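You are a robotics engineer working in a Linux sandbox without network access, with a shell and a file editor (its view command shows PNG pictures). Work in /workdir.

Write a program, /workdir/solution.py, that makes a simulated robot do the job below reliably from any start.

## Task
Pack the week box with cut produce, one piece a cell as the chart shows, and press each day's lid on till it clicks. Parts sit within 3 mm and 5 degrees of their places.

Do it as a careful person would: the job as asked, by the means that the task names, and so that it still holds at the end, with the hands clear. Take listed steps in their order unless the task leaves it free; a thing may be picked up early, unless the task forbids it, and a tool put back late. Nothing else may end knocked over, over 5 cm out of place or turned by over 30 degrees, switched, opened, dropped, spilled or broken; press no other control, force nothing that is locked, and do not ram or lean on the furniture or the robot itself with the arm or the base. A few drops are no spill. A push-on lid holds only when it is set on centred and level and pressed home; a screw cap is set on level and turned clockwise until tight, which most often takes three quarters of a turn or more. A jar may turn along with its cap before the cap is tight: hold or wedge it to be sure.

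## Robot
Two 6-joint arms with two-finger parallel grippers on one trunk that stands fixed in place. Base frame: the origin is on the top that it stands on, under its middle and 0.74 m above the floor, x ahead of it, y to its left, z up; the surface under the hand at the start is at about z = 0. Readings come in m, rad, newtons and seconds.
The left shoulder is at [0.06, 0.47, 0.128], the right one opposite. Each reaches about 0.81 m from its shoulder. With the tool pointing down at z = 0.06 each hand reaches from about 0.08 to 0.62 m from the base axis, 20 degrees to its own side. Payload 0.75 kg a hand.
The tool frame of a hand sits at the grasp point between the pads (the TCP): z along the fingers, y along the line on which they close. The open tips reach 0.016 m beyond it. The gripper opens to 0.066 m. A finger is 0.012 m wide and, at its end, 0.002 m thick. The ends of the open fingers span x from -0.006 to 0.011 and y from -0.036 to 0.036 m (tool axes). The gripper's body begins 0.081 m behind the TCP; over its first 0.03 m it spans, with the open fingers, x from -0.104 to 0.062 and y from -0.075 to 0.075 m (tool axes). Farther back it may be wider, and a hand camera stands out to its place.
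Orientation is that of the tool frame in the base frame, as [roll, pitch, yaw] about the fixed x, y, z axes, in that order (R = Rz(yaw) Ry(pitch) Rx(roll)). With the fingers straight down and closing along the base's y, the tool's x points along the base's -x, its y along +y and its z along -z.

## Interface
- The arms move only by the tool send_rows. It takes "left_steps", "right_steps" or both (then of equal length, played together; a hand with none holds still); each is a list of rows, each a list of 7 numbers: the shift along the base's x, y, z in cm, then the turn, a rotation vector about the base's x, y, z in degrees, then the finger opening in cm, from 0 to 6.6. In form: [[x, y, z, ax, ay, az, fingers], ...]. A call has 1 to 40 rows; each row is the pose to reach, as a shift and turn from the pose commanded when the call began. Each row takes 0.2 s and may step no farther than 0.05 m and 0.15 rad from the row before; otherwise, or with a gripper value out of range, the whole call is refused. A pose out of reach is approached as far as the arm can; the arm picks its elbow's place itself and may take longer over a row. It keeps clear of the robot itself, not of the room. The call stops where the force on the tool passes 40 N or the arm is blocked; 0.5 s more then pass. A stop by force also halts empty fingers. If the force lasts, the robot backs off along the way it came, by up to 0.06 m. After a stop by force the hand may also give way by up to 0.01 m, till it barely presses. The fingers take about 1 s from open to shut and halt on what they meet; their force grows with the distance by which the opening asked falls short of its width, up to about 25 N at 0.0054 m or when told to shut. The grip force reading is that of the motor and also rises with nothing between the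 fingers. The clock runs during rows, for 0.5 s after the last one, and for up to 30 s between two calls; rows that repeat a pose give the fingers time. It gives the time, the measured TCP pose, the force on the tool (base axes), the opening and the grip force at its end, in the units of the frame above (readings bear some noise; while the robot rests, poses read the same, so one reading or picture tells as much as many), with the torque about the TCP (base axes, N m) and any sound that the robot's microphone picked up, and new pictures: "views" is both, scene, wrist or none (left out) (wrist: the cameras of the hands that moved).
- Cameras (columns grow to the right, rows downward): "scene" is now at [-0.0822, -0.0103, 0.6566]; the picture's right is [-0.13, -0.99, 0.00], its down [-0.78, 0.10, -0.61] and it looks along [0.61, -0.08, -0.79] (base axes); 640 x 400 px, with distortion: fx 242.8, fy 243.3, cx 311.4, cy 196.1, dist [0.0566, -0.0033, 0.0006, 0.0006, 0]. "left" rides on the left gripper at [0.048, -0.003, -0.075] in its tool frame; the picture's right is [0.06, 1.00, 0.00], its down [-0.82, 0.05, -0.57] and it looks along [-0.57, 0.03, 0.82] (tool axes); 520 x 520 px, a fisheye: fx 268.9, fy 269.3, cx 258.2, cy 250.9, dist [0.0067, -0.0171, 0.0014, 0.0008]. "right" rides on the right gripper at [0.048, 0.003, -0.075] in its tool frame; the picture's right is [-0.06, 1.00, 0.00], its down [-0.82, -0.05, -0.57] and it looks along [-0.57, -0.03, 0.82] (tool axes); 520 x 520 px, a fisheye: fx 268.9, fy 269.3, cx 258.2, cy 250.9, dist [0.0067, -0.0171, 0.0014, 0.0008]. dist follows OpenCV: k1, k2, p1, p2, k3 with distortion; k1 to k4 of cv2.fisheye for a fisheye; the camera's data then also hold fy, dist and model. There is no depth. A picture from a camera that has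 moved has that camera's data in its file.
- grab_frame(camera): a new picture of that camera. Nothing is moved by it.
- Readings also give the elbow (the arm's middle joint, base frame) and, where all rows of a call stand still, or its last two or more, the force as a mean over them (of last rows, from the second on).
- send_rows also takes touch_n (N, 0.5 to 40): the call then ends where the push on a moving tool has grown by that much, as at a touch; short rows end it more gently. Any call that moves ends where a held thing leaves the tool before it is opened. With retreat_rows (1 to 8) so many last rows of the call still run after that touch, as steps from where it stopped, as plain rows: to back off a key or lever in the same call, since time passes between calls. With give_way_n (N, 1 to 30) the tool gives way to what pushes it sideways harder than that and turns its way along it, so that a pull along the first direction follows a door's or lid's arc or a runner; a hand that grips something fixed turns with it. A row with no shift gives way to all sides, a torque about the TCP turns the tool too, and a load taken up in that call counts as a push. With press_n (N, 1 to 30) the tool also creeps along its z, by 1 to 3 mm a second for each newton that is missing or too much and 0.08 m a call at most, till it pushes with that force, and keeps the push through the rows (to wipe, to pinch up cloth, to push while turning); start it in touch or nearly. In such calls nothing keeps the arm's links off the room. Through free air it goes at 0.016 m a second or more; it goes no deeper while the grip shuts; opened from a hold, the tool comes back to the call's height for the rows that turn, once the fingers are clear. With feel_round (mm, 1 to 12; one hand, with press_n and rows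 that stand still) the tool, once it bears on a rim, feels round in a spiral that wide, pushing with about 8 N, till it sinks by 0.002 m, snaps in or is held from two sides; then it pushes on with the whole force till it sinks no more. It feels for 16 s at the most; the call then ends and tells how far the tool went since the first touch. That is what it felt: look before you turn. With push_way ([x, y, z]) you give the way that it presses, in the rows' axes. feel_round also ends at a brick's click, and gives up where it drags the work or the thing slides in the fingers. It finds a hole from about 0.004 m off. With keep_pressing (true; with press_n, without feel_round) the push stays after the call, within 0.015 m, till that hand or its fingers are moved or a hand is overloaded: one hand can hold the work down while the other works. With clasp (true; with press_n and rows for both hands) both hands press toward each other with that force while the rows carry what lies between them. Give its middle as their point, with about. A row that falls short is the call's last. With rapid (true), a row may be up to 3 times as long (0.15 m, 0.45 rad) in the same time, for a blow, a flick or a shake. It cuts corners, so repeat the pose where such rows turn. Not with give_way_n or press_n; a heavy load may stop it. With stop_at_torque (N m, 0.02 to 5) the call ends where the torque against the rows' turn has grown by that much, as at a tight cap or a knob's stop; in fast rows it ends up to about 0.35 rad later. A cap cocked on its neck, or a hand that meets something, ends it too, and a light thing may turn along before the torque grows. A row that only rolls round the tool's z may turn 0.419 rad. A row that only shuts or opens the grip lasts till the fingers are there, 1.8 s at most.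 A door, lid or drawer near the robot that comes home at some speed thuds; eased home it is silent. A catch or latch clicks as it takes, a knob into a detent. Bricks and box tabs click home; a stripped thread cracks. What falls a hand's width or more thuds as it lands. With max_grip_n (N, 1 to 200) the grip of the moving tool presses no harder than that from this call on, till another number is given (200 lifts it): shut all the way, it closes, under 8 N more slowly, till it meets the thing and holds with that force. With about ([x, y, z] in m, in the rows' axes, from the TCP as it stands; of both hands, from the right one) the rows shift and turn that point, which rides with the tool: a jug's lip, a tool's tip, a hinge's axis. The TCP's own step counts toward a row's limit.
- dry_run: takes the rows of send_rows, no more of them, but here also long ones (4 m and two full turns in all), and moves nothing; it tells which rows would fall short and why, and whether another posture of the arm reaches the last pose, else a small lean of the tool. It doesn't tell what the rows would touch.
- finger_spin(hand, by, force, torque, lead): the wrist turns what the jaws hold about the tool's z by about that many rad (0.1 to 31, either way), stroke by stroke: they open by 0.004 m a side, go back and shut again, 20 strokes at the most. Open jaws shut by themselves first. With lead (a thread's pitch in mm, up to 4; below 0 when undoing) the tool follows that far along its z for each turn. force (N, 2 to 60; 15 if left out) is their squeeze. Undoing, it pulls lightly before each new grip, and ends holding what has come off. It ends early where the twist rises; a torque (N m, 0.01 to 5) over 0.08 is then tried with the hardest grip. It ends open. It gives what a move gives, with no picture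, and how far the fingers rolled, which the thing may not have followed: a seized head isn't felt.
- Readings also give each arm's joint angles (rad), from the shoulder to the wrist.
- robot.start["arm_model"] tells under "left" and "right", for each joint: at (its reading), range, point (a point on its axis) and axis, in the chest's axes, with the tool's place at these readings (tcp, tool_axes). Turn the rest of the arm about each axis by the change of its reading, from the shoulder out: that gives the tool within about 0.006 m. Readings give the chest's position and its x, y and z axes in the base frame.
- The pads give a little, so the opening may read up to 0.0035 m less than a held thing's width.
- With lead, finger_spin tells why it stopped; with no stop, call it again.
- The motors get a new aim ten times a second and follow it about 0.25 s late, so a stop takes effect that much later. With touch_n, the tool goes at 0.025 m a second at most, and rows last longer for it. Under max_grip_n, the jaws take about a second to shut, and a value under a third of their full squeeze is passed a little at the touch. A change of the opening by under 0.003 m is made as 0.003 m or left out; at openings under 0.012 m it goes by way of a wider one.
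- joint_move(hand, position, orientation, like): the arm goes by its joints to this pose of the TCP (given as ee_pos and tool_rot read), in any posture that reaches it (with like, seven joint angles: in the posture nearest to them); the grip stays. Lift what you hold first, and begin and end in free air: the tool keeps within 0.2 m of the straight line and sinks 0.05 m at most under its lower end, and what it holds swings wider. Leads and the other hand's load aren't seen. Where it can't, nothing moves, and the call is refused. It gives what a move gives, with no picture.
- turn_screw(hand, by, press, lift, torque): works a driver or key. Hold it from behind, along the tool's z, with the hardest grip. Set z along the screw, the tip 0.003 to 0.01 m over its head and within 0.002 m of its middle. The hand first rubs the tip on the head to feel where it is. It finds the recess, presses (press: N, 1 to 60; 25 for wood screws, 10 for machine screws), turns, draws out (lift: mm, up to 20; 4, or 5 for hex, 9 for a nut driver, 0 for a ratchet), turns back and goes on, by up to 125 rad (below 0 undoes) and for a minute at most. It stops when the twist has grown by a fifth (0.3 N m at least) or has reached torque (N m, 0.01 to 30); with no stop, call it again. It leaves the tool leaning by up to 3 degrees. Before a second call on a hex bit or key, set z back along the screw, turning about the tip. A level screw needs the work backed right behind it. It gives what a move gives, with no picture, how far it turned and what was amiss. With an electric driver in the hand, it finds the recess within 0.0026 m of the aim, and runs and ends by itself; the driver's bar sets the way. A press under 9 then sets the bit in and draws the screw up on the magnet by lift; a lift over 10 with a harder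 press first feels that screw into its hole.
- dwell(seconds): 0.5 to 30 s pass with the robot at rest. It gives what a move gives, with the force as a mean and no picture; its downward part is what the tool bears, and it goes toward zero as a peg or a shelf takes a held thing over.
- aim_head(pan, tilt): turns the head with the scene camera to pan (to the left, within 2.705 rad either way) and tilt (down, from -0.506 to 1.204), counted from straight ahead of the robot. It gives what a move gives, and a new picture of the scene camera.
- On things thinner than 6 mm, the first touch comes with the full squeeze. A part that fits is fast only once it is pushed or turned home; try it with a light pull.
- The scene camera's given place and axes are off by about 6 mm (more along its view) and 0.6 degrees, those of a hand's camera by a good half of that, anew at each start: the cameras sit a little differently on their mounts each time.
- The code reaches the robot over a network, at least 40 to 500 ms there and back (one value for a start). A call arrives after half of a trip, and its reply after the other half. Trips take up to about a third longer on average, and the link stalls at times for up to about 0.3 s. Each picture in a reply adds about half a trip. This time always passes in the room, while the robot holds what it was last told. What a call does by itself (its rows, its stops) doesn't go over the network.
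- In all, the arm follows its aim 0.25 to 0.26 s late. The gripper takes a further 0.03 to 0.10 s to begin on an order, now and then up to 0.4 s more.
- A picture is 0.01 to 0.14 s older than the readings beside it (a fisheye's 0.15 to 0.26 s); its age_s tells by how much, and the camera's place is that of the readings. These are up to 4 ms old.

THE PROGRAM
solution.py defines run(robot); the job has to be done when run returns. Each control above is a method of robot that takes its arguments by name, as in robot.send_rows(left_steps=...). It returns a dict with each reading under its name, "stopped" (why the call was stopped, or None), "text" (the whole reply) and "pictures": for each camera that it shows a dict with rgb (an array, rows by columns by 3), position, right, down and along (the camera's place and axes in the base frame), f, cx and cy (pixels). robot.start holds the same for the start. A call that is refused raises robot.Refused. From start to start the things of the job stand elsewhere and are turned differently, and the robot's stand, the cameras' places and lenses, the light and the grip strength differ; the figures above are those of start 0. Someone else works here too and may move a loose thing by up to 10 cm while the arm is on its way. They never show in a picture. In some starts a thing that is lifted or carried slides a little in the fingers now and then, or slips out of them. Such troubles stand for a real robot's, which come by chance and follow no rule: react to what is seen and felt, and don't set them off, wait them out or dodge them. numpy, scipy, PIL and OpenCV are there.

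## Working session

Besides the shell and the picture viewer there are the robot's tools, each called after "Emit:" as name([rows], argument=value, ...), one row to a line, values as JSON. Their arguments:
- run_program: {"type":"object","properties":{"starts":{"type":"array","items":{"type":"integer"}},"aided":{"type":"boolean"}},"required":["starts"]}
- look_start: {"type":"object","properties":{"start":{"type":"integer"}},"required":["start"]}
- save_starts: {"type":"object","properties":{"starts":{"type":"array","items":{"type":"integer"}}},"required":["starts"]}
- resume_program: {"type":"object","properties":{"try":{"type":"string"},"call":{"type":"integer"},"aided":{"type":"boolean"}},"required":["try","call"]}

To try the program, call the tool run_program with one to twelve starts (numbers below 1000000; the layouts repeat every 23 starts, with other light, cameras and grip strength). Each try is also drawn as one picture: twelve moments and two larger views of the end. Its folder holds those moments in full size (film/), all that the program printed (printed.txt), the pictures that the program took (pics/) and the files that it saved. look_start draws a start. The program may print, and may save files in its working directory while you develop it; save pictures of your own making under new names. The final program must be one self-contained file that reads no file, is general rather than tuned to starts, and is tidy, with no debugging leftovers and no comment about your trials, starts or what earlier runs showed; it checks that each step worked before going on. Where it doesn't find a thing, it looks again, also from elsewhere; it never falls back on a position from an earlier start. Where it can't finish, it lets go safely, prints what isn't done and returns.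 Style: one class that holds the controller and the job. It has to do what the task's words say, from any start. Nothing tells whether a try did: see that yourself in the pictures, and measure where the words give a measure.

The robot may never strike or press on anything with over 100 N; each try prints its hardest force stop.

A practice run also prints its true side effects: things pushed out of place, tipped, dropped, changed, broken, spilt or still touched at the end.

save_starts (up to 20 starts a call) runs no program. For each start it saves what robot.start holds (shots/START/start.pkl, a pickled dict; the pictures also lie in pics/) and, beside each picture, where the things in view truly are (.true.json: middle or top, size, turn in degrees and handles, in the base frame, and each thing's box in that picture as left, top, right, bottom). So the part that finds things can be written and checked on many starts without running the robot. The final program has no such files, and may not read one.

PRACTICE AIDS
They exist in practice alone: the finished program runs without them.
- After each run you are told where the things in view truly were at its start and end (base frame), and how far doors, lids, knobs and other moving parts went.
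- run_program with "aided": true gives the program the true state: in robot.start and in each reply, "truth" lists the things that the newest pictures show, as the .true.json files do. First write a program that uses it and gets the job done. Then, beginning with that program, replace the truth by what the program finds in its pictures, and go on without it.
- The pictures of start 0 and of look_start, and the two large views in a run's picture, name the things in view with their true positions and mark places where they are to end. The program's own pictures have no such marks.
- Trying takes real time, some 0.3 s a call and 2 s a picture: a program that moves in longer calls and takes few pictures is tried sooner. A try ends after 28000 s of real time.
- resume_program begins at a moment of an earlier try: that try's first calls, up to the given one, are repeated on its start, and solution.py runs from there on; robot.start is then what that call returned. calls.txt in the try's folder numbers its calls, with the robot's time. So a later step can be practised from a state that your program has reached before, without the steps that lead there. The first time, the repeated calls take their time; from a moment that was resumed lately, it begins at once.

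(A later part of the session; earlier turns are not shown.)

```bash
cd /workdir && cat src/b_pieces.py src/b_things.py
```

```text
# ---------------------------------------------------------------- produce

def piece_shapes():
    """The ways in which the pieces can lie. The fingers close along y; the first way of a kind is its usual one."""
    around = np.linspace(0, 2 * np.pi, 20, endpoint=False)
    along, over = (grid.ravel() for grid in np.meshgrid(np.linspace(0, np.pi, 13), np.linspace(0, 1, 13)))

    def ball(x, y, z, sweep, fullness=1.0):
        radius = np.abs(np.sin(along)) ** fullness
        return np.stack([x * np.cos(along), y * radius * np.cos(over * sweep), z * radius * np.sin(over * sweep)], 1)

    def rod(*ends):
        return np.vstack([np.stack([0 * around + x, r * np.cos(around), r * np.sin(around)], 1) for x, r in ends])

    def resting(points, turned):
        points = points @ Rotation.from_euler("xyz", turned, degrees=True).as_matrix().T
        return points - np.r_[(points.min(0) + points.max(0))[:2] / 2, points[:, 2].min()]

    def lying(kind, points, turned, symmetry, grip_height, held_width=None, is_round=False, rolls=0, colour=None):
        points = resting(points, turned)
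        return SimpleNamespace(kind=kind, points=points, held=resting(points, (rolls, 0, 0)), size=np.ptp(points, axis=0),
                               symmetry=symmetry, grip_height=grip_height, usual=held_width is not None,
                               held_width=held_width, is_round=is_round, colour=DIRECTIONS + COLOURS.index(colour or kind))

    apple = ball(0.0265, 0.028, 0.029, rad(116), 0.68)
    carrot = rod((-0.0217, 0.0163), (0.0217, 0.015))
    cucumber = rod((0, 0.02), (0.033, 0.02))[:, [1, 2, 0]]
    cucumber[20:] += [0.0046, 0, 0] - cucumber[20:, :1] * [0, 0, 0.275]
    pineapple = np.array([(-21.5, -12.3, 0), (22.5, -13.3, 0), (4, -17.3, 41.5), (-20, -16.3, 40.5),
                          (-21.5, 16.8, 0), (21, 19.3, 0), (4, 16.3, 37.5), (-20, 15.3, 34.5)]) / 1000
    return [lying("apple", apple, (0, 0, 0), 1, 0.0, 0.0255, rolls=-26),
            lying("apple", apple, (-148, 0, 0), 2, 0.008, colour="apple flesh"),
            lying("carrot", carrot, (0, 0, 0), 2, 0.008, 0.031),
            lying("carrot", carrot, (0, -90, 0), 0, 0.025, is_round=True),
            lying("cucumber", cucumber, (0, 0, 0), 1, 0.019, 0.040, is_round=True),
            lying("cucumber", cucumber, (0, 82, 90), 2, 0.018),
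            lying("kale", ball(0.023, 0.0175, 0.018, 2 * np.pi), (0, 0, 0), 2, 0.013, 0.0335),
            lying("pineapple", pineapple, (0, 0, 0), 1, 0.022, 0.0335),
            lying("pineapple", pineapple, (0, -90, 0), 1, 0.018),
            lying("pineapple", pineapple, (0, 113, 0), 1, 0.018),
            lying("pineapple", pineapple, (84, 0, 0), 1, 0.018),
            lying("pineapple", pineapple, (-86, 0, 0), 1, 0.018),
            lying("pineapple", pineapple, (188, 0, 0), 1, 0.018)]


SHAPES = piece_shapes()


def ramp(values, low, high):
    return np.clip((values - low) / (high - low), 0, 1)


def band(values, begins, full, fades, ends):
    return ramp(values, begins, full) * ramp(values, ends, fades)


def produce_colours(rgb):
    """How much each pixel looks like each kind of piece, from 0 to 1."""
    hue, saturation = hue_and_saturation(rgb)
    rgb = np.float32(rgb)
    hue = wrap(hue - 60, 360) + 60 - 22 * ramp(rgb[..., 1], 128, 255)       # strong light turns red to yellow
    brightness, white = rgb.max(2), ramp(rgb.min(2), 170, 220)
    return [np.maximum(band(hue, *hues) * band(saturation, *saturations) * ramp(brightness, *bright), washed * white)
            for hues, saturations, bright, washed in PRODUCE_COLOURS.values()]


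def feature_maps(view):
    """Maps of sharp edges by direction, then of each kind's colour, with a border around the picture."""
    if not hasattr(view, "features"):
        image = view.log @ np.float32([[0.5, 0.9, 0.4], [0.5, -0.9, 0.4], [0.5, 0, -0.8]])
        gx, gy = (cv2.Sobel(image, cv2.CV_32F, k, 1 - k, scale=1 / 8) for k in (1, 0))
        xx, xy, yy = ((a * b).sum(2) for a, b in ((gx, gx), (gx, gy), (gy, gy)))
        background = cv2.medianBlur(np.uint8(np.minimum(np.sqrt(xx + yy) * 1000, 255)), 11) / np.float32(1000)
        maps = []
        for angle in np.arange(DIRECTIONS, dtype=np.float32) * np.pi / DIRECTIONS:
            c, s = np.cos(angle), np.sin(angle)
            across = np.maximum(c * c * xx + 2 * c * s * xy + s * s * yy, 0)
            sharp = np.sqrt(across) - np.sqrt(np.maximum(xx + yy - across, 0)) - 0.8 * background
            maps.append(cv2.GaussianBlur(cv2.dilate(ramp(sharp, 0.004, 0.04), np.ones((3, 3))), (0, 0), 1))
        colours = produce_colours(cv2.GaussianBlur(view.rgb, (0, 0), 1))
        xx, xy, yy = (cv2.GaussianBlur(each, (0, 0), 2) for each in (xx, xy, yy))
        frilly = np.sqrt(np.maximum(xx + yy - np.hypot(xx - yy, 2 * xy), 0) / 2)
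        colours[COLOURS.index("kale")] *= ramp(frilly - np.median(frilly[view.mask > 0]), 0.005, 0.021)
        maps += [cv2.GaussianBlur(colour, (0, 0), 2) for colour in colours]
        view.features = np.pad(np.float32(np.array(maps) * view.mask), ((0, 0), (BORDER, BORDER), (BORDER, BORDER)))
    return view.features


def piece_probes(view, shape, frame):
    """The feature map and pixel of each probe for a piece at this pose: 40 on its outline, 35 in it, 20 around it."""
    hull = cv2.convexHull(np.float32(project(view, apply(frame, shape.points))))[:, 0]
    hull = np.vstack([hull, hull[:1]])
    way = np.r_[0, np.cumsum(np.linalg.norm(np.diff(hull, axis=0), axis=1))]
    outline = np.stack([np.interp(np.arange(40) / 40 * way[-1], way, hull[:, k]) for k in (0, 1)], 1)
    along = np.roll(outline, -1, 0) - np.roll(outline, 1, 0)
    directions = np.int32(np.round(np.arctan2(along[:, 0], -along[:, 1]) / np.pi * DIRECTIONS)) % DIRECTIONS
    middle = outline.mean(0)
    rings = [middle + (outline[::every] - middle) * scale for every, scale in ((1, 1), (2, 0.87), (4, 0.6), (8, 0.3), (2, 1.2))]
    return np.r_[directions, np.full(55, shape.colour)], np.vstack(rings)


def match_piece(view, shape, frames, reach):
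    """The best match of a shape at one of these poses, shifted in their plane by up to reach."""
    middle = np.array([0, 0, shape.size[2] / 2])
    pixels = project(view, apply(frames[0], middle + 0.001 * np.eye(3, k=-1)))
    slopes = (pixels[1:] - pixels[0]).T / 0.001
    radius = np.int32(np.minimum(np.linalg.norm(slopes, axis=1) * reach + 1, 50))
    windows = np.lib.stride_tricks.sliding_window_view(feature_maps(view), 2 * radius[::-1] + 1, axis=(1, 2))
    by_edge = 0.15 if shape.kind == "kale" else 0.6
    best = SimpleNamespace(shape=shape, kind=shape.kind, score=-1.0, frame=frames[0])
    for frame in frames:
        maps, probes = piece_probes(view, shape, frame)
        corner = np.clip(np.int32(np.round(probes)) + BORDER - radius, 0, np.array(windows.shape[2:0:-1]) - 1)
        values = windows[maps, corner[:, 1], corner[:, 0]]
        all_round = np.sqrt(values[:40].reshape(8, 5, *values.shape[1:]).mean(1)).mean(0) ** 2
        colour = np.maximum(values[40:75].mean(0) - 0.5 * values[75:].mean(0), 0)
        scores = all_round ** by_edge * colour ** (1 - by_edge) * (1 if shape.usual else 0.9)
        if scores.max() > best.score:
            shift = np.array(np.unravel_index(scores.argmax(), scores.shape))[::-1] - radius
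            best.score = scores.max()
            best.frame = shifted(frame, *frames[0][:3, :2] @ np.linalg.solve(slopes, shift))
    return best


def fit_piece(view, shape, place, reach):
    """The best match of a shape that rests within reach of this place."""
    yaws = np.arange(0, 360 / shape.symmetry, 15) if shape.symmetry else [0]
    return match_piece(view, shape, [flat(place[0], place[1], rad(yaw), place[2]) for yaw in yaws], reach)


def refine_piece(view, piece):
    turns = (0, -10, -5, 5, 10) if piece.shape.symmetry else (0,)
    return match_piece(view, piece.shape, [piece.frame @ flat(0, 0, rad(by)) for by in turns], 0.004)


def best_piece(view, shapes, place, reach):
    return max((refine_piece(view, fit_piece(view, shape, place, reach)) for shape in shapes), key=lambda each: each.score)


def shapes_of(kind):
    return [shape for shape in SHAPES if shape.kind == kind]


def in_view(view, points):
    return sample(view.mask, project(view, np.reshape(points, (-1, 3)))) > 0.99


def find_pieces(view, places, shapes):
    """The pieces that rest near these places, the clearest first."""
    features, found = feature_maps(view), []
    for place in places[in_view(view, places + [0, 0, 0.02])]:
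        probes = np.clip(project(view, place + plane_points((-0.025, 0.025, -0.025, 0.025), 0.005, 0.02)), -BORDER, None)
        for shape in shapes:
            if sample(features[shape.colour], probes + BORDER).mean() > 0.05:
                piece = fit_piece(view, shape, place, 0.022)
                if piece.score > 0.25:
                    found.append(refine_piece(view, piece))
    return distinct([piece for piece in found if piece.score > 0.3])


def distance(a, b):
    return np.linalg.norm(a[:2, 3] - b[:2, 3])


def footprint(piece):
    return cv2.convexHull(np.float32(apply(piece.frame, piece.shape.points)[:, :2] * 1000))


def distinct(pieces):
    """The best of each group of matches that can't all be there."""
    kept = []
    for piece in sorted(pieces, key=lambda each: -each.score):
        if all(cv2.intersectConvexConvex(footprint(piece), footprint(other))[0] < 90 for other in kept):
            kept.append(piece)
    return kept


# ---------------------------------------------------------------- tray, lids and chart

def warmth(view):
    """A grey picture in which the table is light and the steel tray dark."""
    return view.log[..., 0] - view.log[..., 2]


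def scan_for_tray(view, around, reach):
    """The tray's rough pose, by its grey rim on the table."""
    step = 0.004
    bounds = np.array(TRAY_OUTLINE) + [-0.016, 0.016, -0.016, 0.016]
    points = plane_points(bounds, step)
    tray = inside(points, TRAY_OUTLINE)
    frames = [around @ flat(0, 0, yaw, TRAY_RIM) for yaw in rad(np.arange(-30, 31, 3))]
    grey = ramp(warmth(view), 0.45, 0.2) * ramp(view.log.min(2), 5.5, 5.2) - ramp(warmth(view), 0.25, 0.5)
    score, frame = scan(view, [grey], [balanced(tray & ~inside(points, TRAY_OUTLINE, -0.016), ~tray)], bounds, step, frames, reach)
    return score, shifted(frame, z=-TRAY_RIM)


def fit_flat(view, image, model, guess, doubt, spans):
    """Fits the place of a level thing. Gives its pose and the share of its edges that were seen."""
    values, _, [(on_edge, in_view)] = align(
        view, [(image, view.mask, model)], lambda at: [inverse(view.frame) @ guess @ flat(*at)],
        np.zeros(len(doubt)), np.diag(np.square(doubt)), spans)
    return guess @ flat(*values), on_edge / max(in_view, 0.4 * len(model))


def fit_tray(view, guess):
    return fit_flat(view, warmth(view), rectangle(TRAY_OUTLINE, TRAY_RIM, -1, 0.025), guess, (0.01, 0.01, 0.04), (6, 4, 3, 2))


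def lid_colour(view, day):
    """How much each pixel looks like this day's lid. The orange one is told from the wood by its saturation."""
    colour, saturation = day_colours(view.rgb)[day], hue_and_saturation(view.rgb)[1]
    wood = colour * view.mask > 0.5
    if DAYS[day] == "Tuesday" and wood.any():
        return colour * ramp(saturation - np.median(saturation[wood]), 0.07, 0.18)
    return colour


def scan_for_lid(view, day, around, reach, yaws):
    """A lid's rough pose at the height of around, by its colour, outline and windows."""
    step = 0.003
    bounds = np.array(LID_OUTLINE) + [-0.012, 0.012, -0.012, 0.012]
    points = plane_points(bounds, step)
    plate = inside(points, LID_OUTLINE) & ~inside(np.abs(points), LID_WINDOW)
    frames = [around @ flat(0, 0, yaw, LID_PLATE) for yaw in yaws]
    score, frame = scan(view, [lid_colour(view, day)], [balanced(plate, ~plate)], bounds, step, frames, reach)
    return score, shifted(frame, z=-LID_PLATE)


def fit_lid(view, mask, guess, doubt, spans):
    """Fits a lid's pose in the base frame. Gives it and the share of its edges that were seen."""
    model = lid_edges()
    values, _, [(on_edge, in_view)] = align(
        view, [(view.chroma, mask, model)], lambda at: [inverse(view.frame) @ guess @ twist(at)],
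        np.zeros(6), np.diag(np.square(doubt)), spans)
    return guess @ twist(values), on_edge / max(in_view, 0.3 * len(model))


def find_lid(view, day, around, reach, turns):
    """The pose of a lid that lies near this one, or None. One that has fallen may lie higher, lower or aslant."""
    score, rough = scan_for_lid(view, day, around, (reach, reach), rad(turns))
    if score < 0.2:
        return None
    lid, share = fit_lid(view, view.mask, rough, (0.01, 0.01, 0.05, 0.005, 0.005, 0.003), (5, 3, 2, 1.5))
    if share < 0.8:
        eye = view.frame[:3, 3]
        for z, (roll, pitch) in product((0.005, 0.03, 0.06), ((0, 0), (-0.4, 0), (0.4, 0), (0, -0.3), (0, 0.3))):
            place = eye + (rough[:3, 3] - eye) * (z - eye[2]) / (rough[2, 3] - eye[2])
            guess = flat(*place[:2], yaw_of(rough), z) @ twist([roll, pitch, 0, 0, 0, 0])
            other = fit_lid(view, view.mask, guess, (0.15, 0.15, 0.1, 0.01, 0.01, 0.015), (12, 8, 5, 3, 2, 1.5))
            lid, share = max((lid, share), other, key=lambda fit: fit[1])
    return lid if share > 0.55 else None


def scan_for_chart(view, around, reach, yaws):
    """The chart's pose, by the coloured headings and frames of its columns."""
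    step = 0.003
    bounds = (0.009, 0.279, -0.204, 0.171)
    points, templates = plane_points(bounds, step), []
    for y in CHART_COLUMNS:
        cells = np.any([inside(points - [x, y, 0], (-0.031, 0.031, -0.0295, 0.0295)) for x in CHART_ROWS], axis=0)
        column = inside(points - [0, y, 0], (CHART_HEADING[0], 0.267, *CHART_HEADING[2:]))
        templates.append(balanced(column & ~cells, (inside(points - [0, y, 0], (0, 1, -0.045, 0.045)) & ~column) | cells))
    leaning = pose(turn([0, CHART_LEAN - np.pi / 2, 0]))
    frames = [around @ flat(x, 0, yaw) @ leaning for x in np.arange(-reach[0], reach[0] + 0.001, 0.01) for yaw in yaws]
    return scan(view, day_colours(view.rgb), templates, bounds, step, frames, (0.009, reach[1]))


def chart_icons():
    """The chart's pictures of each kind, a pixel a millimetre."""
    icons = {kind: np.full((45, 53, 3), (240, 238, 230), np.uint8) for kind in KINDS}
    cv2.ellipse(icons["apple"], (26, 14), (24, 23), 0, 0, 180, (215, 60, 50), -1)
    cv2.ellipse(icons["apple"], (26, 14), (20, 19), 0, 0, 180, (250, 235, 175), -1)
    cv2.rectangle(icons["carrot"], (4, 9), (48, 35), (240, 135, 45), -1)
    cv2.circle(icons["cucumber"], (26, 22), 20, (140, 195, 80), -1)
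    cv2.circle(icons["cucumber"], (26, 22), 17, (225, 238, 185), -1)
    cv2.circle(icons["kale"], (26, 22), 20, (55, 130, 60), -1)
    cv2.fillConvexPoly(icons["pineapple"], np.int32([(7, 6), (45, 6), (39, 39), (13, 39)]), (248, 215, 60))
    return [cv2.GaussianBlur(np.log(np.float32(icon) + 40), (0, 0), 1.5) for icon in icons.values()]


def read_icons(view, chart):
    """How well each kind's icon matches each cell of the chart: [day, row, kind], zero where it is hidden."""
    matches, icons = np.zeros((len(DAYS), len(ROWS), len(KINDS))), chart_icons()
    opponents = np.float32([[0.33, 1, 0.4], [0.33, -1, 0.4], [0.33, 0, -0.8]])
    for day, row in np.ndindex(matches.shape[:2]):
        points = plane_points((-0.027, 0.027, -0.031, 0.031), 0.001)[::-1, ::-1] + [CHART_ROWS[row] + 0.0075, CHART_COLUMNS[day], 0]
        pixels = project(view, apply(chart, points))
        if sample(view.mask, pixels).min() > 0.99:
            patch = sample(view.log, pixels) @ opponents
            matches[day, row] = [cv2.matchTemplate(patch, icon @ opponents, cv2.TM_CCOEFF_NORMED).max() for icon in icons]
    return matches


# ---------------------------------------------------------------- the gripper's room

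def gripper_points(opening):
    """Points on the outside of the fingers and of the gripper's body, in the hand's frame."""
    behind = np.linspace(0, 0.06, 9)
    fingers = [np.stack([x, side * (opening / 2 + thick), -behind], 1)
               for side in (-1, 1) for x in (-0.005 - 0.367 * behind, 0 * behind, 0.006 + 0.198 * behind)
               for thick in (0 * behind, 0.003 + 0.44 * behind)]
    return np.vstack(fingers + [plane_points((-0.107, 0.062, -0.075, 0.075), 0.0185, -0.093).reshape(-1, 3)])


def depth_in_cell(heading, width, off_centre):
    """How far below the rim the fingertips may go to let go of a piece of this width."""
    c, s = np.sort(np.abs([np.cos(heading), np.sin(heading)]))[::-1]
    room = CELL_HALF - 0.001 - off_centre - c * (width / 2 + 0.0045) - s * 0.006
    return np.clip(room / (0.44 * c + 0.3 * s), 0.003, 0.022)
```

```bash
cd /workdir && cat src/c_robot.py src/d_box.py
```

```text
class WeekBoxJob:
    """Controls the robot and does the job."""

    def __init__(self, robot):
        self.robot = robot
        self.reading = robot.start
        self.arms = {hand: self.make_arm(hand) for hand in HANDS}
        # What is being calibrated: per arm six joint offsets and the camera's mount, then the box's x, y, yaw.
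        self.state = np.zeros(27)
        self.doubt = np.diag(np.r_[ARM_DOUBT, ARM_DOUBT, BOX_DOUBT] ** 2)
        self.chart = {}         # (day, row): kind of piece
        self.packed = set()     # (day, row)
        self.closed = set()     # days
        self.pieces = []        # the pieces outside the box, as last seen
        self.tray = self.card = None        # the poses of the tray and of the chart
        self.lids = {}          # day: the lid's pose, as last seen
        self.clicked = False    # whether the lid in the fingers has been heard to go home
        self.lost_at = None     # the place near which a missing thing is sought first
        self.phantoms = []      # places where a piece seemed to be and wasn't
        self.failed = []        # the hand's poses of grasps that went wrong

    # ------------------------------------------------------------ arms

    def make_arm(self, hand):
        start = self.robot.start
        model = start["arm_model"][hand]
        chest = pose(orthonormal(start["chest axes"]), start["chest position"])
        axes = np.array(model["axis"])[JOINTS] @ chest[:3, :3].T
        arm = SimpleNamespace(
            axes=axes / np.linalg.norm(axes, axis=1, keepdims=True),
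            points=apply(chest, np.array(model["point"])[JOINTS]),
            zero=np.array(model["at"])[JOINTS], limits=np.array(model["range"])[JOINTS],
            home=chest @ pose(orthonormal(model["tool_axes"]), model["tcp"]) @ pose(position=FINGERTIP),
            bias=SERVO_BIAS.copy(), slack=SERVO_SLACK.copy(), opening=FULL_OPENING, load=None,
            first=12 * HANDS.index(hand))
        arm.camera = inverse(self.read_pose(hand)) @ make_view(start["pictures"][hand]).frame
        arm.command = self.command_for(arm, self.read_angles(hand, arm))
        return arm

    def read_pose(self, hand):
        rotation = Rotation.from_euler("xyz", self.reading[hand + "_tool_rot"]).as_matrix()
        return pose(rotation, self.reading[hand + "_ee_pos"]) @ pose(position=FINGERTIP)

    def read_angles(self, hand, arm=None):
        rounded = np.array(self.reading[hand + "_joint angles"])[JOINTS]
        angles = backward(arm or self.arms[hand], self.read_pose(hand), rounded)
        return rounded if angles is None or np.abs(angles - rounded).max() > 0.01 else angles

    def offsets(self, hand):
        return self.state[self.arms[hand].first:][:6]

    def where(self, hand):
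        """The hand's true pose."""
        return forward(self.arms[hand], self.read_angles(hand) + self.offsets(hand))[0]

    def width(self, hand):
        return self.reading[hand + "_grip_width"]

    @staticmethod
    def command_for(arm, angles):
        """The pose to command for the tool so that the motors rest at these angles."""
        reach = np.linalg.norm(forward(arm, angles)[0][:2, 3] - arm.points[1, :2])
        sag = np.array([0, SHOULDER_SAG * (reach - 0.41), 0, 0, 0, 0])
        return forward(arm, angles + arm.bias + sag)[0] @ pose(position=-FINGERTIP)

    def posture(self, hand, goal, margin=0.018):
        """The joint angles for this pose, or None where it is out of easy reach."""
        arm = self.arms[hand]
        wrist = apply(goal @ inverse(arm.home), arm.points[4])
        out = wrist - arm.points[1]
        stretch = np.linalg.norm(np.diff(arm.points[[1, 2, 4]], axis=0), axis=1).sum()
        if np.linalg.norm(out) > stretch - margin:
            return None
        was = arm.points[4] - arm.points[1]
        swing = wrap(np.arctan2(out[1], out[0]) - np.arctan2(was[1], was[0]))
        seed = arm.zero.copy()
        seed[0] += swing * arm.axes[0, 2]
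        seed[5] = wrap(seed[5] + (yaw_of(goal) - yaw_of(arm.home) - swing) * np.sign(arm.axes[5, 2]))
        angles = backward(arm, goal, seed)
        if angles is None or (angles < arm.limits[:, 0] + 0.2).any() or (angles > arm.limits[:, 1] - 0.2).any():
            return None
        return angles

    def send(self, hand, commands, **options):
        """Plays commanded tool poses, one a row."""
        arm = self.arms[hand]
        for first in range(0, len(commands), 40):
            steps = [difference(command, arm.command) for command in commands[first:first + 40]]
            rows = [np.r_[100 * step[3:], np.degrees(step[:3]), 100 * arm.opening].tolist() for step in steps]
            try:
                self.reading = self.robot.send_rows(**{hand + "_steps": rows}, **options)
            except self.robot.Refused as refusal:
                raise Setback(f"a move of the {hand} hand was refused: {refusal}") from None
            self.clicked |= any(sound in str(self.reading.get("heard")) for sound in ("snap", "click"))
            arm.command = commands[first + len(rows) - 1]
            if self.reading["stopped"]:
                arm.command = self.read_pose(hand) @ pose(position=-FINGERTIP)
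                raise Setback(self.reading["stopped"].split(";")[0])

    def move(self, hand, *goals, step=0.03, opening=None, free=True):
        """Goes through these poses in straight lines, taking up each joint's slack on the way.

        Where it ends in free air, the miss improves the next command."""
        arm, offsets = self.arms[hand], self.offsets(hand)
        if opening is not None:
            arm.opening = min(opening, FULL_OPENING)
        angles, start = self.read_angles(hand), self.where(hand)
        direction, commands = np.zeros(6), []
        for goal in goals:
            way = difference(goal, start)
            count = int(max(np.linalg.norm(way[3:]) / step, np.linalg.norm(way[:3]) / 0.085)) + 1
            for part in np.arange(1, count + 1)[:, None] / count * way:
                reached = backward(arm, pose(turn(part[:3]) @ start[:3, :3], start[:3, 3] + part[3:]), angles + offsets)
                if reached is None:
                    raise Setback(f"the {hand} hand can't reach {goal[:3, 3].round(3)}")
                change = reached - offsets - angles
                direction = np.where(np.abs(change) > rad(0.08) / count, np.sign(change), direction)
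                angles = reached - offsets
                commands.append(self.command_for(arm, angles + arm.slack * direction))
            start = goal
        commands += [commands[-1], commands[-1], self.command_for(arm, angles)]
        self.send(hand, commands)
        if free:
            miss = np.clip(angles - self.read_angles(hand), -rad(1), rad(1)) * np.abs(direction)
            arm.bias += 0.5 * miss
            arm.slack = np.clip(arm.slack + 0.08 * miss * direction, 0.3 * SERVO_SLACK, 2 * SERVO_SLACK)

    def settle(self, hand, goal, within=0.0015, tries=5):
        """Corrects the hand's place until it is that near the goal."""
        for _ in range(tries):
            error = difference(goal, self.where(hand))
            if np.linalg.norm(error[3:] * [1, 1, 0.6]) < within and np.linalg.norm(error[:3]) < within / 0.13:
                return
            self.move(hand, goal)

    def travel(self, hand, *goals, height=TRAVEL_HEIGHT, **options):
        """Rises to this height if lower, goes over the goals, and comes down on the last one."""
        arm, start = self.arms[hand], self.where(hand)
        way = [drawn_back(each, height) if each[2, 3] < height - 0.003 else each for each in (start, *goals)]
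        angles = self.posture(hand, way[1], margin=0)
        if angles is not None:      # the wrist turns the way that its range allows
            halfway = forward(arm, (angles + self.read_angles(hand) + self.offsets(hand)) / 2)[0]
            if abs(angles[5] - self.read_angles(hand)[5]) > 1.5:
                way.insert(1, pose(halfway[:3, :3], (way[0][:3, 3] + way[1][:3, 3]) / 2))
        self.move(hand, *[each for each in way if each is not start and each is not goals[-1]], goals[-1], **options)

    def park(self, hand):
        goal = hand_pose(PARKING[hand], 0)
        if distance(self.where(hand), goal) > 0.02:
            self.travel(hand, goal, step=0.04, opening=FULL_OPENING)

    def make_way_for(self, hand):
        self.park(HANDS[1 - HANDS.index(hand)])

    def bearing(self, hand, place):
        """The direction and distance of a place from the hand's shoulder."""
        x, y = place[:2] - self.arms[hand].points[0, :2]
        return np.arctan2(y, x), np.hypot(x, y)

    def within_reach(self, hand, goal):
        """This pose, brought as far towards easy reach as need be."""
        direction, reach = self.bearing(hand, goal[:3, 3])
        for shift in np.linspace(0, 0.35 - reach, 40):
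            nearer = shifted(goal, shift * np.cos(direction), shift * np.sin(direction))
            if self.posture(hand, nearer) is not None:
                break
        return nearer

    def set_fingers(self, hand, opening, rows=6, **options):
        arm = self.arms[hand]
        arm.opening = min(opening, FULL_OPENING)
        self.send(hand, [arm.command] * rows, **options)

    def let_go(self, hand, opening):
        self.arms[hand].load = None
        self.set_fingers(hand, opening, rows=5)

    def rise(self, hand, height=TRAVEL_HEIGHT):
        """Draws the fingers straight up out of what they are in, then back along themselves."""
        clear = shifted(self.where(hand), z=0.025)
        if clear[2, 3] < height + 0.02:
            self.move(hand, clear, drawn_back(clear, max(height, clear[2, 3])), step=0.015)

    def free_hands(self):
        for hand in HANDS:
            if self.arms[hand].opening == 0:
                self.let_go(hand, self.width(hand) + 0.008)
            self.rise(hand)

    # ------------------------------------------------------------ calibration

    @property
    def box(self):
        return flat(*self.state[24:])

    def hand_view(self, hand):
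        """A new picture of the hand's camera at its calibrated pose, with fingers and load masked."""
        arm = self.arms[hand]
        mount = arm.camera @ twist(self.state[arm.first + 6:])
        view = make_view(self.robot.grab_frame(camera=hand)["pictures"][hand], self.where(hand) @ mount)
        view.hand, view.mount = hand, mount
        depths = np.linspace(0, 0.075, 12)
        for side in (-1, 1):
            far, near = finger_lines(self.width(hand), side, depths)
            for k in range(len(depths) - 1):
                hide(view, apply(inverse(mount), np.vstack([far[k:k + 2], near[k:k + 2]])))
        view.open_mask = view.mask.copy()
        if arm.load is not None:
            hide(view, apply(inverse(mount), arm.load))
        return view

    def fit_box(self, view, spans, guess=None, moved=False):
        """Refines the calibration and the box's place from a view. Gives the fit without keeping it."""
        arm, angles = self.arms[view.hand], self.read_angles(view.hand)
        own = np.r_[arm.first:arm.first + 12, 24:27]
        state, doubt = self.state.copy(), self.doubt.copy()
        doubt[own, own] += np.r_[ARM_DRIFT, BOX_DRIFT] ** 2
        if moved:
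            state[24:] = guess[12:15]
            doubt[24:, :] = doubt[:, 24:] = 0
            doubt[24:, 24:] = np.diag(BOX_DOUBT ** 2)
        mean, covariance = np.r_[state[own], np.zeros(6)], block_diag(doubt[np.ix_(own, own)], np.diag(PICTURE_DOUBT ** 2))

        def camera(values):
            return forward(arm, angles + values[:6])[0] @ twist(values[15:]) @ arm.camera @ twist(values[6:12])

        parts = [(view.log.min(2), view.mask, box_edges(self.closed))]
        if self.closed:
            parts.append((view.chroma, view.mask, np.concatenate([lid_edges(day_y(day), BOX_TOP - LID_PLUG) for day in self.closed])))
        values, posterior, support = align(view, parts, lambda at: [inverse(camera(at)) @ flat(*at[12:15])] * len(parts),
                                           mean, covariance, spans, guess)
        state, doubt = updated(state, doubt, own, values[:15], posterior[:15, :15])
        on_edge, in_view = np.sum(support, axis=0)
        return SimpleNamespace(
            values=values, frame=camera(values), parts=parts, in_view=in_view, share=on_edge / max(in_view, 1),
            surprise=(values - mean) @ np.linalg.solve(covariance, values - mean), state=state, doubt=doubt)

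    def keep_fit(self, view, fit):
        self.state, self.doubt, view.frame = fit.state, fit.doubt, fit.frame

    def fit_fingers(self, hand, views):
        """Finds where the camera sits on the hand from the open fingers' outline in these views."""
        arm, view = self.arms[hand], views[0]
        image = np.mean([each.log.max(2) for each in views], axis=0)
        model = finger_edges(self.width(hand))
        own = np.arange(arm.first + 6, arm.first + 12)
        mean, covariance = self.state[own], self.doubt[np.ix_(own, own)]
        hand_frame = inverse(arm.camera @ twist(mean))
        shifts = np.mgrid[-8:8.1:0.8, -8:8.1:0.8, -14:14.1:2].reshape(3, -1, 1).transpose(1, 2, 0) / 1000
        light, dark = (sample(image, lens(view, apply(hand_frame, model[:, 0] + side * model[:, 2]) - shifts))
                       for side in (-0.0007, 0.0007))
        guess = mean + np.r_[0, 0, 0, shifts[np.argmax(np.minimum(light - dark, 0.4).sum(1)), 0]]
        values, posterior, _ = align(view, [(image, view.lens_mask, model)], lambda at: [inverse(arm.camera @ twist(at))],
                                     mean, covariance, (3, 2, 2, 1.5), guess)
        self.state, self.doubt = updated(self.state, self.doubt, own, values, posterior)

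    def check_box(self, hand, follow=True):
        """Takes a picture and calibrates by it, following the box if it has moved.

        Gives the view; its shows_box tells whether the box was made out in it."""
        def good(fit):
            return fit.share > 0.5 and fit.surprise < 50 and fit.in_view > (150 if follow else 100)

        def fit_afresh(values, box):
            return self.fit_box(view, (10, 7, 5, 3, 2, 1.5), np.r_[values[:12], box[:2, 3], yaw_of(box), values[15:]], True)

        view = self.hand_view(hand)
        fit = first = self.fit_box(view, (6, 4, 3, 2, 1.5))
        if follow and fit.in_view > 150:
            if not good(fit):
                _, seen = scan_for_box(view, self.box, (0.12, 0.12), rad(np.arange(-30, 31, 3)), self.closed)
                fit = fit_afresh(np.r_[self.state[self.arms[hand].first:][:12], np.zeros(9)], seen)
            for _ in range(3):      # the cells repeat, so a fit may be a whole cell off
                boxes = [flat(*fit.values[12:15]) @ flat(rows * ROW_PITCH, days * DAY_PITCH, 0)
                         for rows, days in ((0, 0), (1, 0), (-1, 0), (0, 1), (0, -1))]
                scores = [sum(agreement(view, part, inverse(fit.frame) @ box) for part in fit.parts) for box in boxes]
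                if max(scores) < scores[0] + 25:
                    break
                fit = fit_afresh(fit.values, boxes[np.argmax(scores)])
        if fit is not first:
            unmoved = self.fit_box(view, (4, 3, 2, 1.5), fit.values)
            if good(unmoved) and unmoved.share > 0.9 * fit.share:
                fit = unmoved
        view.shows_box = good(fit)
        if view.shows_box:
            self.keep_fit(view, fit)
        return view

    def calibrate(self, hand):
        """Shows the box to the hand's camera from several sides. Gives the views."""
        self.make_way_for(hand)
        views = []
        for x, y, z, heading, tilt in CALIBRATION_POSES[hand]:
            self.move(hand, self.within_reach(hand, self.box @ hand_pose((x, y, z), rad(heading), rad(tilt))))
            views.append(self.check_box(hand))
        if sum(view.shows_box for view in views) < 3:
            raise Setback(f"the {hand} hand's camera doesn't make out the box")
        self.fit_fingers(hand, views)
        return views
```

```bash
cd /workdir && cat src/e_look.py src/f_plan.py
```

```text
    # ------------------------------------------------------------ looking

    def head_views(self):
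        """Pictures of the head's camera, from one direction after another."""
        yield make_view(self.robot.grab_frame(camera="scene")["pictures"]["scene"])
        for pan, tilt in ((-0.2, 0.85), (-0.6, 0.9), (0.3, 0.9)):
            self.reading = self.robot.aim_head(pan=pan, tilt=tilt)
            yield make_view(self.reading["pictures"]["scene"])

    def find_things(self):
        """Finds the box, the tray, the chart and the lids roughly. Gives the view that shows the chart."""
        for hand in HANDS:
            self.park(hand)
        found = {}
        for view in self.head_views():
            for day in set(range(len(DAYS))) - self.lids.keys():
                score, lid = scan_for_lid(view, day, flat(0.4, -0.25, 0), (0.3, 0.4), rad(np.arange(0, 180, 6)))
                if score > 0.15:
                    self.lids[day] = lid
            scans = {"box": (scan_for_box, 0.45, flat(0.33, -0.05, 0), (0.2, 0.35), rad(np.arange(-30, 31, 3))),
                     "tray": (scan_for_tray, 0.6, flat(0.33, 0.05, 0), (0.2, 0.35)),
                     "chart": (scan_for_chart, 0.55, flat(0.56, -0.1, 0), (0.15, 0.25), rad(np.arange(-20, 21, 5)))}
            for name in scans.keys() - found.keys():
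                scan_for, least, *arguments = scans[name]
                score, frame = scan_for(view, *arguments)
                if score > least:
                    found[name] = frame, view
            if len(found) == len(scans):
                box, self.tray, self.card = (found[name][0] for name in scans)
                self.state[24:] = *box[:2, 3], yaw_of(box)
                return found["chart"][1]
        raise GiveUp("not found: " + ", ".join(scans.keys() - found.keys()))

    def read_chart(self, head_view):
        """Reads the chart with the head's camera and the right hand's, until no cell is in doubt."""
        matches = read_icons(head_view, self.card)
        evidence = matches * (matches.max(2, keepdims=True) > 0.55)
        for k, (back, aside) in enumerate(((0.25, -0.02), (0.24, 0.07), (0.22, -0.1), (0.18, 0.1), (0.18, -0.03))):
            self.travel("right", self.within_reach("right", self.card_foot @ hand_pose((-back, aside, 0.2), 0, rad(10))))
            view = self.check_box("right")
            score, card = scan_for_chart(view, self.card_foot, (0.04, 0.04), rad(np.arange(-10, 11, 2.5)))
            if score > 0.55:
                self.card, matches = card, read_icons(view, card)
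                evidence += matches * (matches.max(2, keepdims=True) > 0.55)
            ranked = np.sort(evidence, axis=2)
            if (ranked[..., -1] - ranked[..., -2]).min() > (0.3 if k < 2 else 0.15):
                self.chart = {cell: KINDS[evidence[cell].argmax()] for cell in np.ndindex(evidence.shape[:2])}
                return
        raise GiveUp("the chart can't be read")

    @property
    def card_foot(self):
        return flat(*self.card[:2, 3], np.arctan2(-self.card[0, 1], self.card[1, 1]))

    def check_tray(self, view, reach=0.12):
        """Follows the tray's rim in this view."""
        tray, share = fit_tray(view, self.tray)
        if share < 0.75 and reach:
            tray, share = fit_tray(view, scan_for_tray(view, self.tray, (reach, reach))[1])
        if share > 0.75:
            self.tray = tray

    def floor_at(self, places):
        """The height at which a piece would rest at these places."""
        on_tray, on_box = (inside(apply(inverse(frame), places), outline)
                           for frame, outline in ((self.tray, TRAY_OUTLINE), (self.box, BOX_OUTLINE)))
        return np.where(on_box, BOX_TOP - 0.02, np.where(on_tray, TRAY_FLOOR, 0.0))

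    def places_near(self, centre, reach):
        """A grid of places round this one where a piece could lie."""
        places = plane_points((-reach, reach, -reach, reach), 0.04).reshape(-1, 3)
        places = places[np.linalg.norm(places, axis=1) < reach + 0.01] + centre * [1, 1, 0]
        places[:, 2] = self.floor_at(places)
        return places[~inside(apply(inverse(self.card_foot), places), (-0.02, 1, -0.22, 0.22))]

    def wanted(self, kind):
        """How many pieces of this kind are still to be packed."""
        return sum(own == kind for cell, own in self.chart.items() if cell not in self.packed)

    def missing(self):
        return [kind for kind in KINDS if sum(piece.kind == kind for piece in self.pieces) < self.wanted(kind)]

    def remember(self, found):
        """Adds these pieces to those known, keeping the clearest of each kind, as many as are wanted."""
        ranked = distinct(self.pieces + found)
        self.pieces = [piece for kind in KINDS for piece in [each for each in ranked if each.kind == kind][:self.wanted(kind)]]

    def forget(self, piece):
        self.pieces = [other for other in self.pieces if other is not piece]
        self.lost_at = piece.frame[:3, 3]

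    def overlook(self, hand, centre, heading, height):
        """Brings a hand to where its camera shows the surroundings of a place."""
        self.make_way_for(hand)
        self.travel(hand, self.within_reach(hand, hand_pose((*centre[:2], height), heading)), opening=FULL_OPENING)

    def survey_tray(self):
        for heading in rad([-90, 0]):
            self.overlook("left", self.tray[:3, 3], heading, 0.24)
            view = self.check_box("left")
            self.check_tray(view)
            places = apply(self.tray, plane_points((-0.14, 0.14, -0.08, 0.08), 0.04, TRAY_FLOOR).reshape(-1, 3))
            found = find_pieces(view, places, [shape for shape in SHAPES if shape.usual])
            self.remember([piece for piece in found if piece.score > 0.45
                           and inside(apply(inverse(self.tray), piece.frame[:3, 3]), TRAY_FLAT, -0.012)])
        self.lost_at = self.tray[:3, 3]

    def search_round(self, bounds):
        """Places to look from: the one where a thing was lost, then a grid over bounds in the box's frame, the nearest first."""
        grid = apply(self.box, plane_points(bounds, 0.15).reshape(-1, 3))
        return [self.lost_at] + sorted(grid, key=lambda place: np.linalg.norm(place - self.lost_at))

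    def search_pieces(self):
        """Looks for the pieces that are missing, until they are found."""
        for turned, least in ((0, 0.55), (rad(50), 0.42)):
            for centre in self.search_round((-0.15, 0.15, -0.15, 0.45)):
                hand = min(HANDS, key=lambda each: self.bearing(each, centre)[1])
                self.overlook(hand, centre, self.bearing(hand, centre)[0] + turned, 0.16)
                view = self.check_box(hand)
                self.check_tray(view)
                for cell, kind in self.chart.items():
                    if cell not in self.packed and kind in self.missing() and self.shows_packed(view, cell, least):
                        self.packed.add(cell)
                shapes = [shape for shape in SHAPES if shape.usual or shape.kind in self.missing()]
                self.remember([piece for piece in find_pieces(view, self.places_near(centre, 0.12), shapes)
                               if piece.score > least and self.credible(piece)])
                if not self.missing():
                    return
            self.phantoms = []
        raise GiveUp("not found: " + ", ".join(self.missing()))

    def credible(self, piece):
        """Whether a match may be a loose piece, rather than a packed one or a mistake made before."""
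        place = piece.frame[:3, 3]
        if any(self.chart[cell] == piece.kind and distance(self.cell_frame(cell), piece.frame) < 0.04 for cell in self.packed):
            return False
        if place[2] > TRAY_RIM and piece.kind not in self.missing():
            return False
        return piece.score > 0.7 or all(np.linalg.norm(place[:2] - other[:2]) > 0.02 for other in self.phantoms)

    def shows_packed(self, view, cell, least):
        """Whether this view shows the right kind of piece on the floor of a cell."""
        floor = apply(self.cell_frame(cell), [0, 0, CELL_FLOOR])
        return (view.shows_box and distance(view.frame, pose(position=floor)) < 0.1 and in_view(view, floor)[0]
                and best_piece(view, shapes_of(self.chart[cell]), floor, 0.012).score > least)

    def look_at_piece(self, hand, piece):
        """Looks at a piece from where the hand is, and gives it as it lies now."""
        view = self.check_box(hand)
        self.check_tray(view, reach=0)
        place = piece.frame[:3, 3]
        seen = best_piece(view, shapes_of(piece.kind), place, 0.014)
        rival = best_piece(view, [shape for shape in SHAPES if shape.usual and shape.kind != piece.kind], place, 0.014)
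        self.forget(piece)
        if seen.score < max(0.4, rival.score - 0.05):
            self.phantoms.append(place)
            raise Setback(f"the {piece.kind} isn't where it was")
        self.pieces.append(seen)
        return seen

    # ------------------------------------------------------------ planning

    def terrain(self, without=None):
        """Two height maps: of the things that may not be touched, and of the tray and the other pieces."""
        firm, loose = np.zeros((2, *plane_points(TABLE, TERRAIN_STEP).shape[:2]), np.float32)

        def raise_to(heights, points, z):
            cv2.fillConvexPoly(heights, cv2.convexHull(np.int32((points[:, 1::-1] - TABLE[2::-2]) / TERRAIN_STEP + 0.5)), float(z))

        def corners(frame, bounds, margin=0.0):
            return apply(frame, [(x, y, 0) for x in (bounds[0] - margin, bounds[1] + margin)
                                 for y in (bounds[2] - margin, bounds[3] + margin)])

        for share in np.linspace(1, 0, 5):
            raise_to(loose, corners(self.tray, TRAY_FLAT, 0.02 * share), TRAY_FLOOR + (TRAY_RIM - TRAY_FLOOR) * share)
        for piece in self.pieces:
            points = apply(piece.frame, piece.shape.points)
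            for level in piece.shape.size[2] * np.array([0, 0.4, 0.7]) * (piece is not without):
                if piece is not without:
                    raise_to(loose, points[piece.shape.points[:, 2] >= level], piece.frame[2, 3] + level + 0.3 * piece.shape.size[2])
        for lid in self.lids.values():
            if lid is not without:
                raise_to(firm, corners(lid, LID_OUTLINE), lid[2, 3] + LID_PLATE)
        raise_to(firm, corners(self.box, BOX_OUTLINE, 0.003), BOX_TOP + 0.004)
        for up in np.arange(0, 0.3, 0.02):
            points = corners(self.card, (up, 0.3, -0.21, 0.21), 0.008)
            raise_to(firm, points, apply(self.card, [up + 0.02, 0, 0])[2])
        return firm, loose

    @staticmethod
    def crowding(terrain, goal, opening):
        """The cost of how far the gripper, at this pose, would reach into things."""
        points = apply(goal, gripper_points(opening))
        cells = np.clip(np.int32((points[:, :2] - TABLE[::2]) / TERRAIN_STEP + 0.5), 0, np.array(terrain[0].shape) - 1)
        firm, loose = (np.maximum(heights[tuple(cells.T)] - np.maximum(points[:, 2], 0.006), 0) for heights in terrain)
        return 3000 * firm.max() + 100 * loose.max() + 20 * loose.sum()

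    def strain(self, hand, goal, heading, tilt, above):
        """The cost of working at a pose and at the one above it; infinite out of reach."""
        roll = abs(wrap(heading - self.bearing(hand, goal[:3, 3])[0]))
        if roll > rad(140) or any(self.posture(hand, each) is None for each in (above, shifted(goal, z=0.025))):
            return np.inf
        return 0.3 * roll ** 2 + (4 if tilt > 0 else 6) * abs(tilt)

    def grasps(self, hand, piece):
        """The ways in which a hand can take a piece."""
        shape, terrain, found = piece.shape, self.terrain(piece), []
        failed = [goal for goal in self.failed if distance(goal, piece.frame) < 0.02]
        for turned in rad(np.arange(0, 360, 20 if shape.is_round else 90)):
            crosswise = not shape.is_round and abs(np.sin(turned)) > 0.5
            points = apply(flat(0, 0, -turned), shape.points if crosswise else shape.held)
            width = np.ptp(apply(flat(0, 0, -turned), shape.points)[:, 1])
            opening = min(width + (0.011 if shape.kind == "apple" else 0.015), FULL_OPENING)
            for tilt in TILTS:
                heading = yaw_of(piece.frame) + turned
                goal = hand_pose(piece.frame[:3, 3] + [0, 0, shape.grip_height], heading, tilt)
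                cost = self.strain(hand, goal, heading, tilt, drawn_back(goal, max(TRAVEL_HEIGHT, goal[2, 3] + 0.05)))
                if cost < np.inf:
                    repeats = sum(abs(wrap(yaw_of(goal) - yaw_of(other), np.pi)) < 0.3 for other in failed)
                    found.append(SimpleNamespace(
                        hand=hand, piece=piece, goal=goal, tilt=tilt, opening=opening, points=points,
                        width=shape.held_width if shape.usual and not crosswise and len(failed) < 2 else None,
                        cost=cost + 8 * crosswise + 3 * repeats + self.crowding(terrain, goal, opening)))
        return found

    def cell_frame(self, cell):
        day, row = cell
        return self.box @ flat((row - 1) * ROW_PITCH, day_y(day), 0)

    def way_into(self, cell, hand, tilt, points):
        """The cost of the best way to put a piece into a cell, and the hand's last pose in the cell's frame."""
        ways = []
        for heading in rad(np.arange(-180, 180, 45)):
            outline = apply(flat(0, 0, heading), points)[:, :2]
            shift = -0.35 * (outline.min(0) + outline.max(0))
            room = CELL_HALF - np.abs(outline + shift).max()
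            depth = depth_in_cell(heading, np.ptp(points[:, 1]), np.abs(shift).max())
            inner = hand_pose((*shift, BOX_TOP - depth), heading, tilt)
            goal = self.cell_frame(cell) @ inner
            cost = self.strain(hand, goal, heading + self.state[26], tilt, at_height(goal, TRAVEL_HEIGHT))
            ways.append((cost + 1000 * max(0.006 - room, 0) + 100 * max(0.012 - depth, 0), inner))
        return min(ways, key=lambda way: way[0])

    def hand_overs(self, cell, hand, piece):
        """The free spots of the tray from which this hand can pack a piece: cost, place and heading."""
        terrain, found = self.terrain(piece), []
        spots = apply(self.tray, plane_points((-0.12, 0.12, -0.075, 0.075), 0.015, TRAY_FLOOR).reshape(-1, 3))
        spots = [spot for spot in sorted(spots, key=lambda each: self.bearing(hand, each)[1])
                 if all(np.linalg.norm(spot - other.frame[:3, 3]) > 0.054 for other in self.pieces if other is not piece)]
        onward = [self.way_into(cell, hand, tilt, piece.shape.held)[0] for tilt in TILTS]
        for spot in spots[:10]:
            for heading in self.bearing(hand, spot)[0] + rad([-15, 0, 15]):
                for tilt, then in zip(TILTS, onward):
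                    goal = hand_pose(spot + [0, 0, piece.shape.grip_height], heading, tilt)
                    nearby = shifted(goal, 0.008 * np.cos(heading), 0.008 * np.sin(heading))
                    cost = then + self.strain(hand, nearby, heading, tilt, drawn_back(nearby, TRAVEL_HEIGHT))
                    if cost < np.inf:
                        found.append((cost + self.crowding(terrain, goal, piece.shape.size[1] + 0.02), spot, heading))
                        break
        return sorted(found, key=lambda each: each[0])

    def plan(self, cell, piece, hands=HANDS):
        """The best grasp to bring a piece into a cell, or else to a spot for the other hand. None if there is none."""
        plans = []
        for hand in hands:
            grasps = sorted(self.grasps(hand, piece), key=lambda each: each.cost)
            for grasp in grasps:
                if not plans or grasp.cost < min(plan.cost for plan in plans):
                    cost, inner = self.way_into(cell, hand, grasp.tilt, grasp.points)
                    plans.append(SimpleNamespace(cost=grasp.cost + cost, grasp=grasp, inner=inner, spot=None))
            if grasps and min(plan.cost for plan in plans) > RELAY_COST:
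                terrain = self.terrain(piece)
                for cost, spot, heading in self.hand_overs(cell, HANDS[1 - HANDS.index(hand)], piece)[:4]:
                    heading = self.bearing(hand, spot)[0] + wrap(heading - self.bearing(hand, spot)[0], np.pi)
                    for grasp in grasps[:4]:
                        goal = hand_pose(spot + [0, 0, piece.shape.grip_height], heading, grasp.tilt)
                        down = self.strain(hand, goal, heading, grasp.tilt, at_height(goal, TRAVEL_HEIGHT))
                        plans.append(SimpleNamespace(
                            cost=RELAY_COST + grasp.cost + down + self.crowding(terrain, goal, grasp.opening) + cost,
                            grasp=grasp, spot=goal))
        return min((plan for plan in plans if plan.cost < 40), key=lambda plan: plan.cost, default=None)
```

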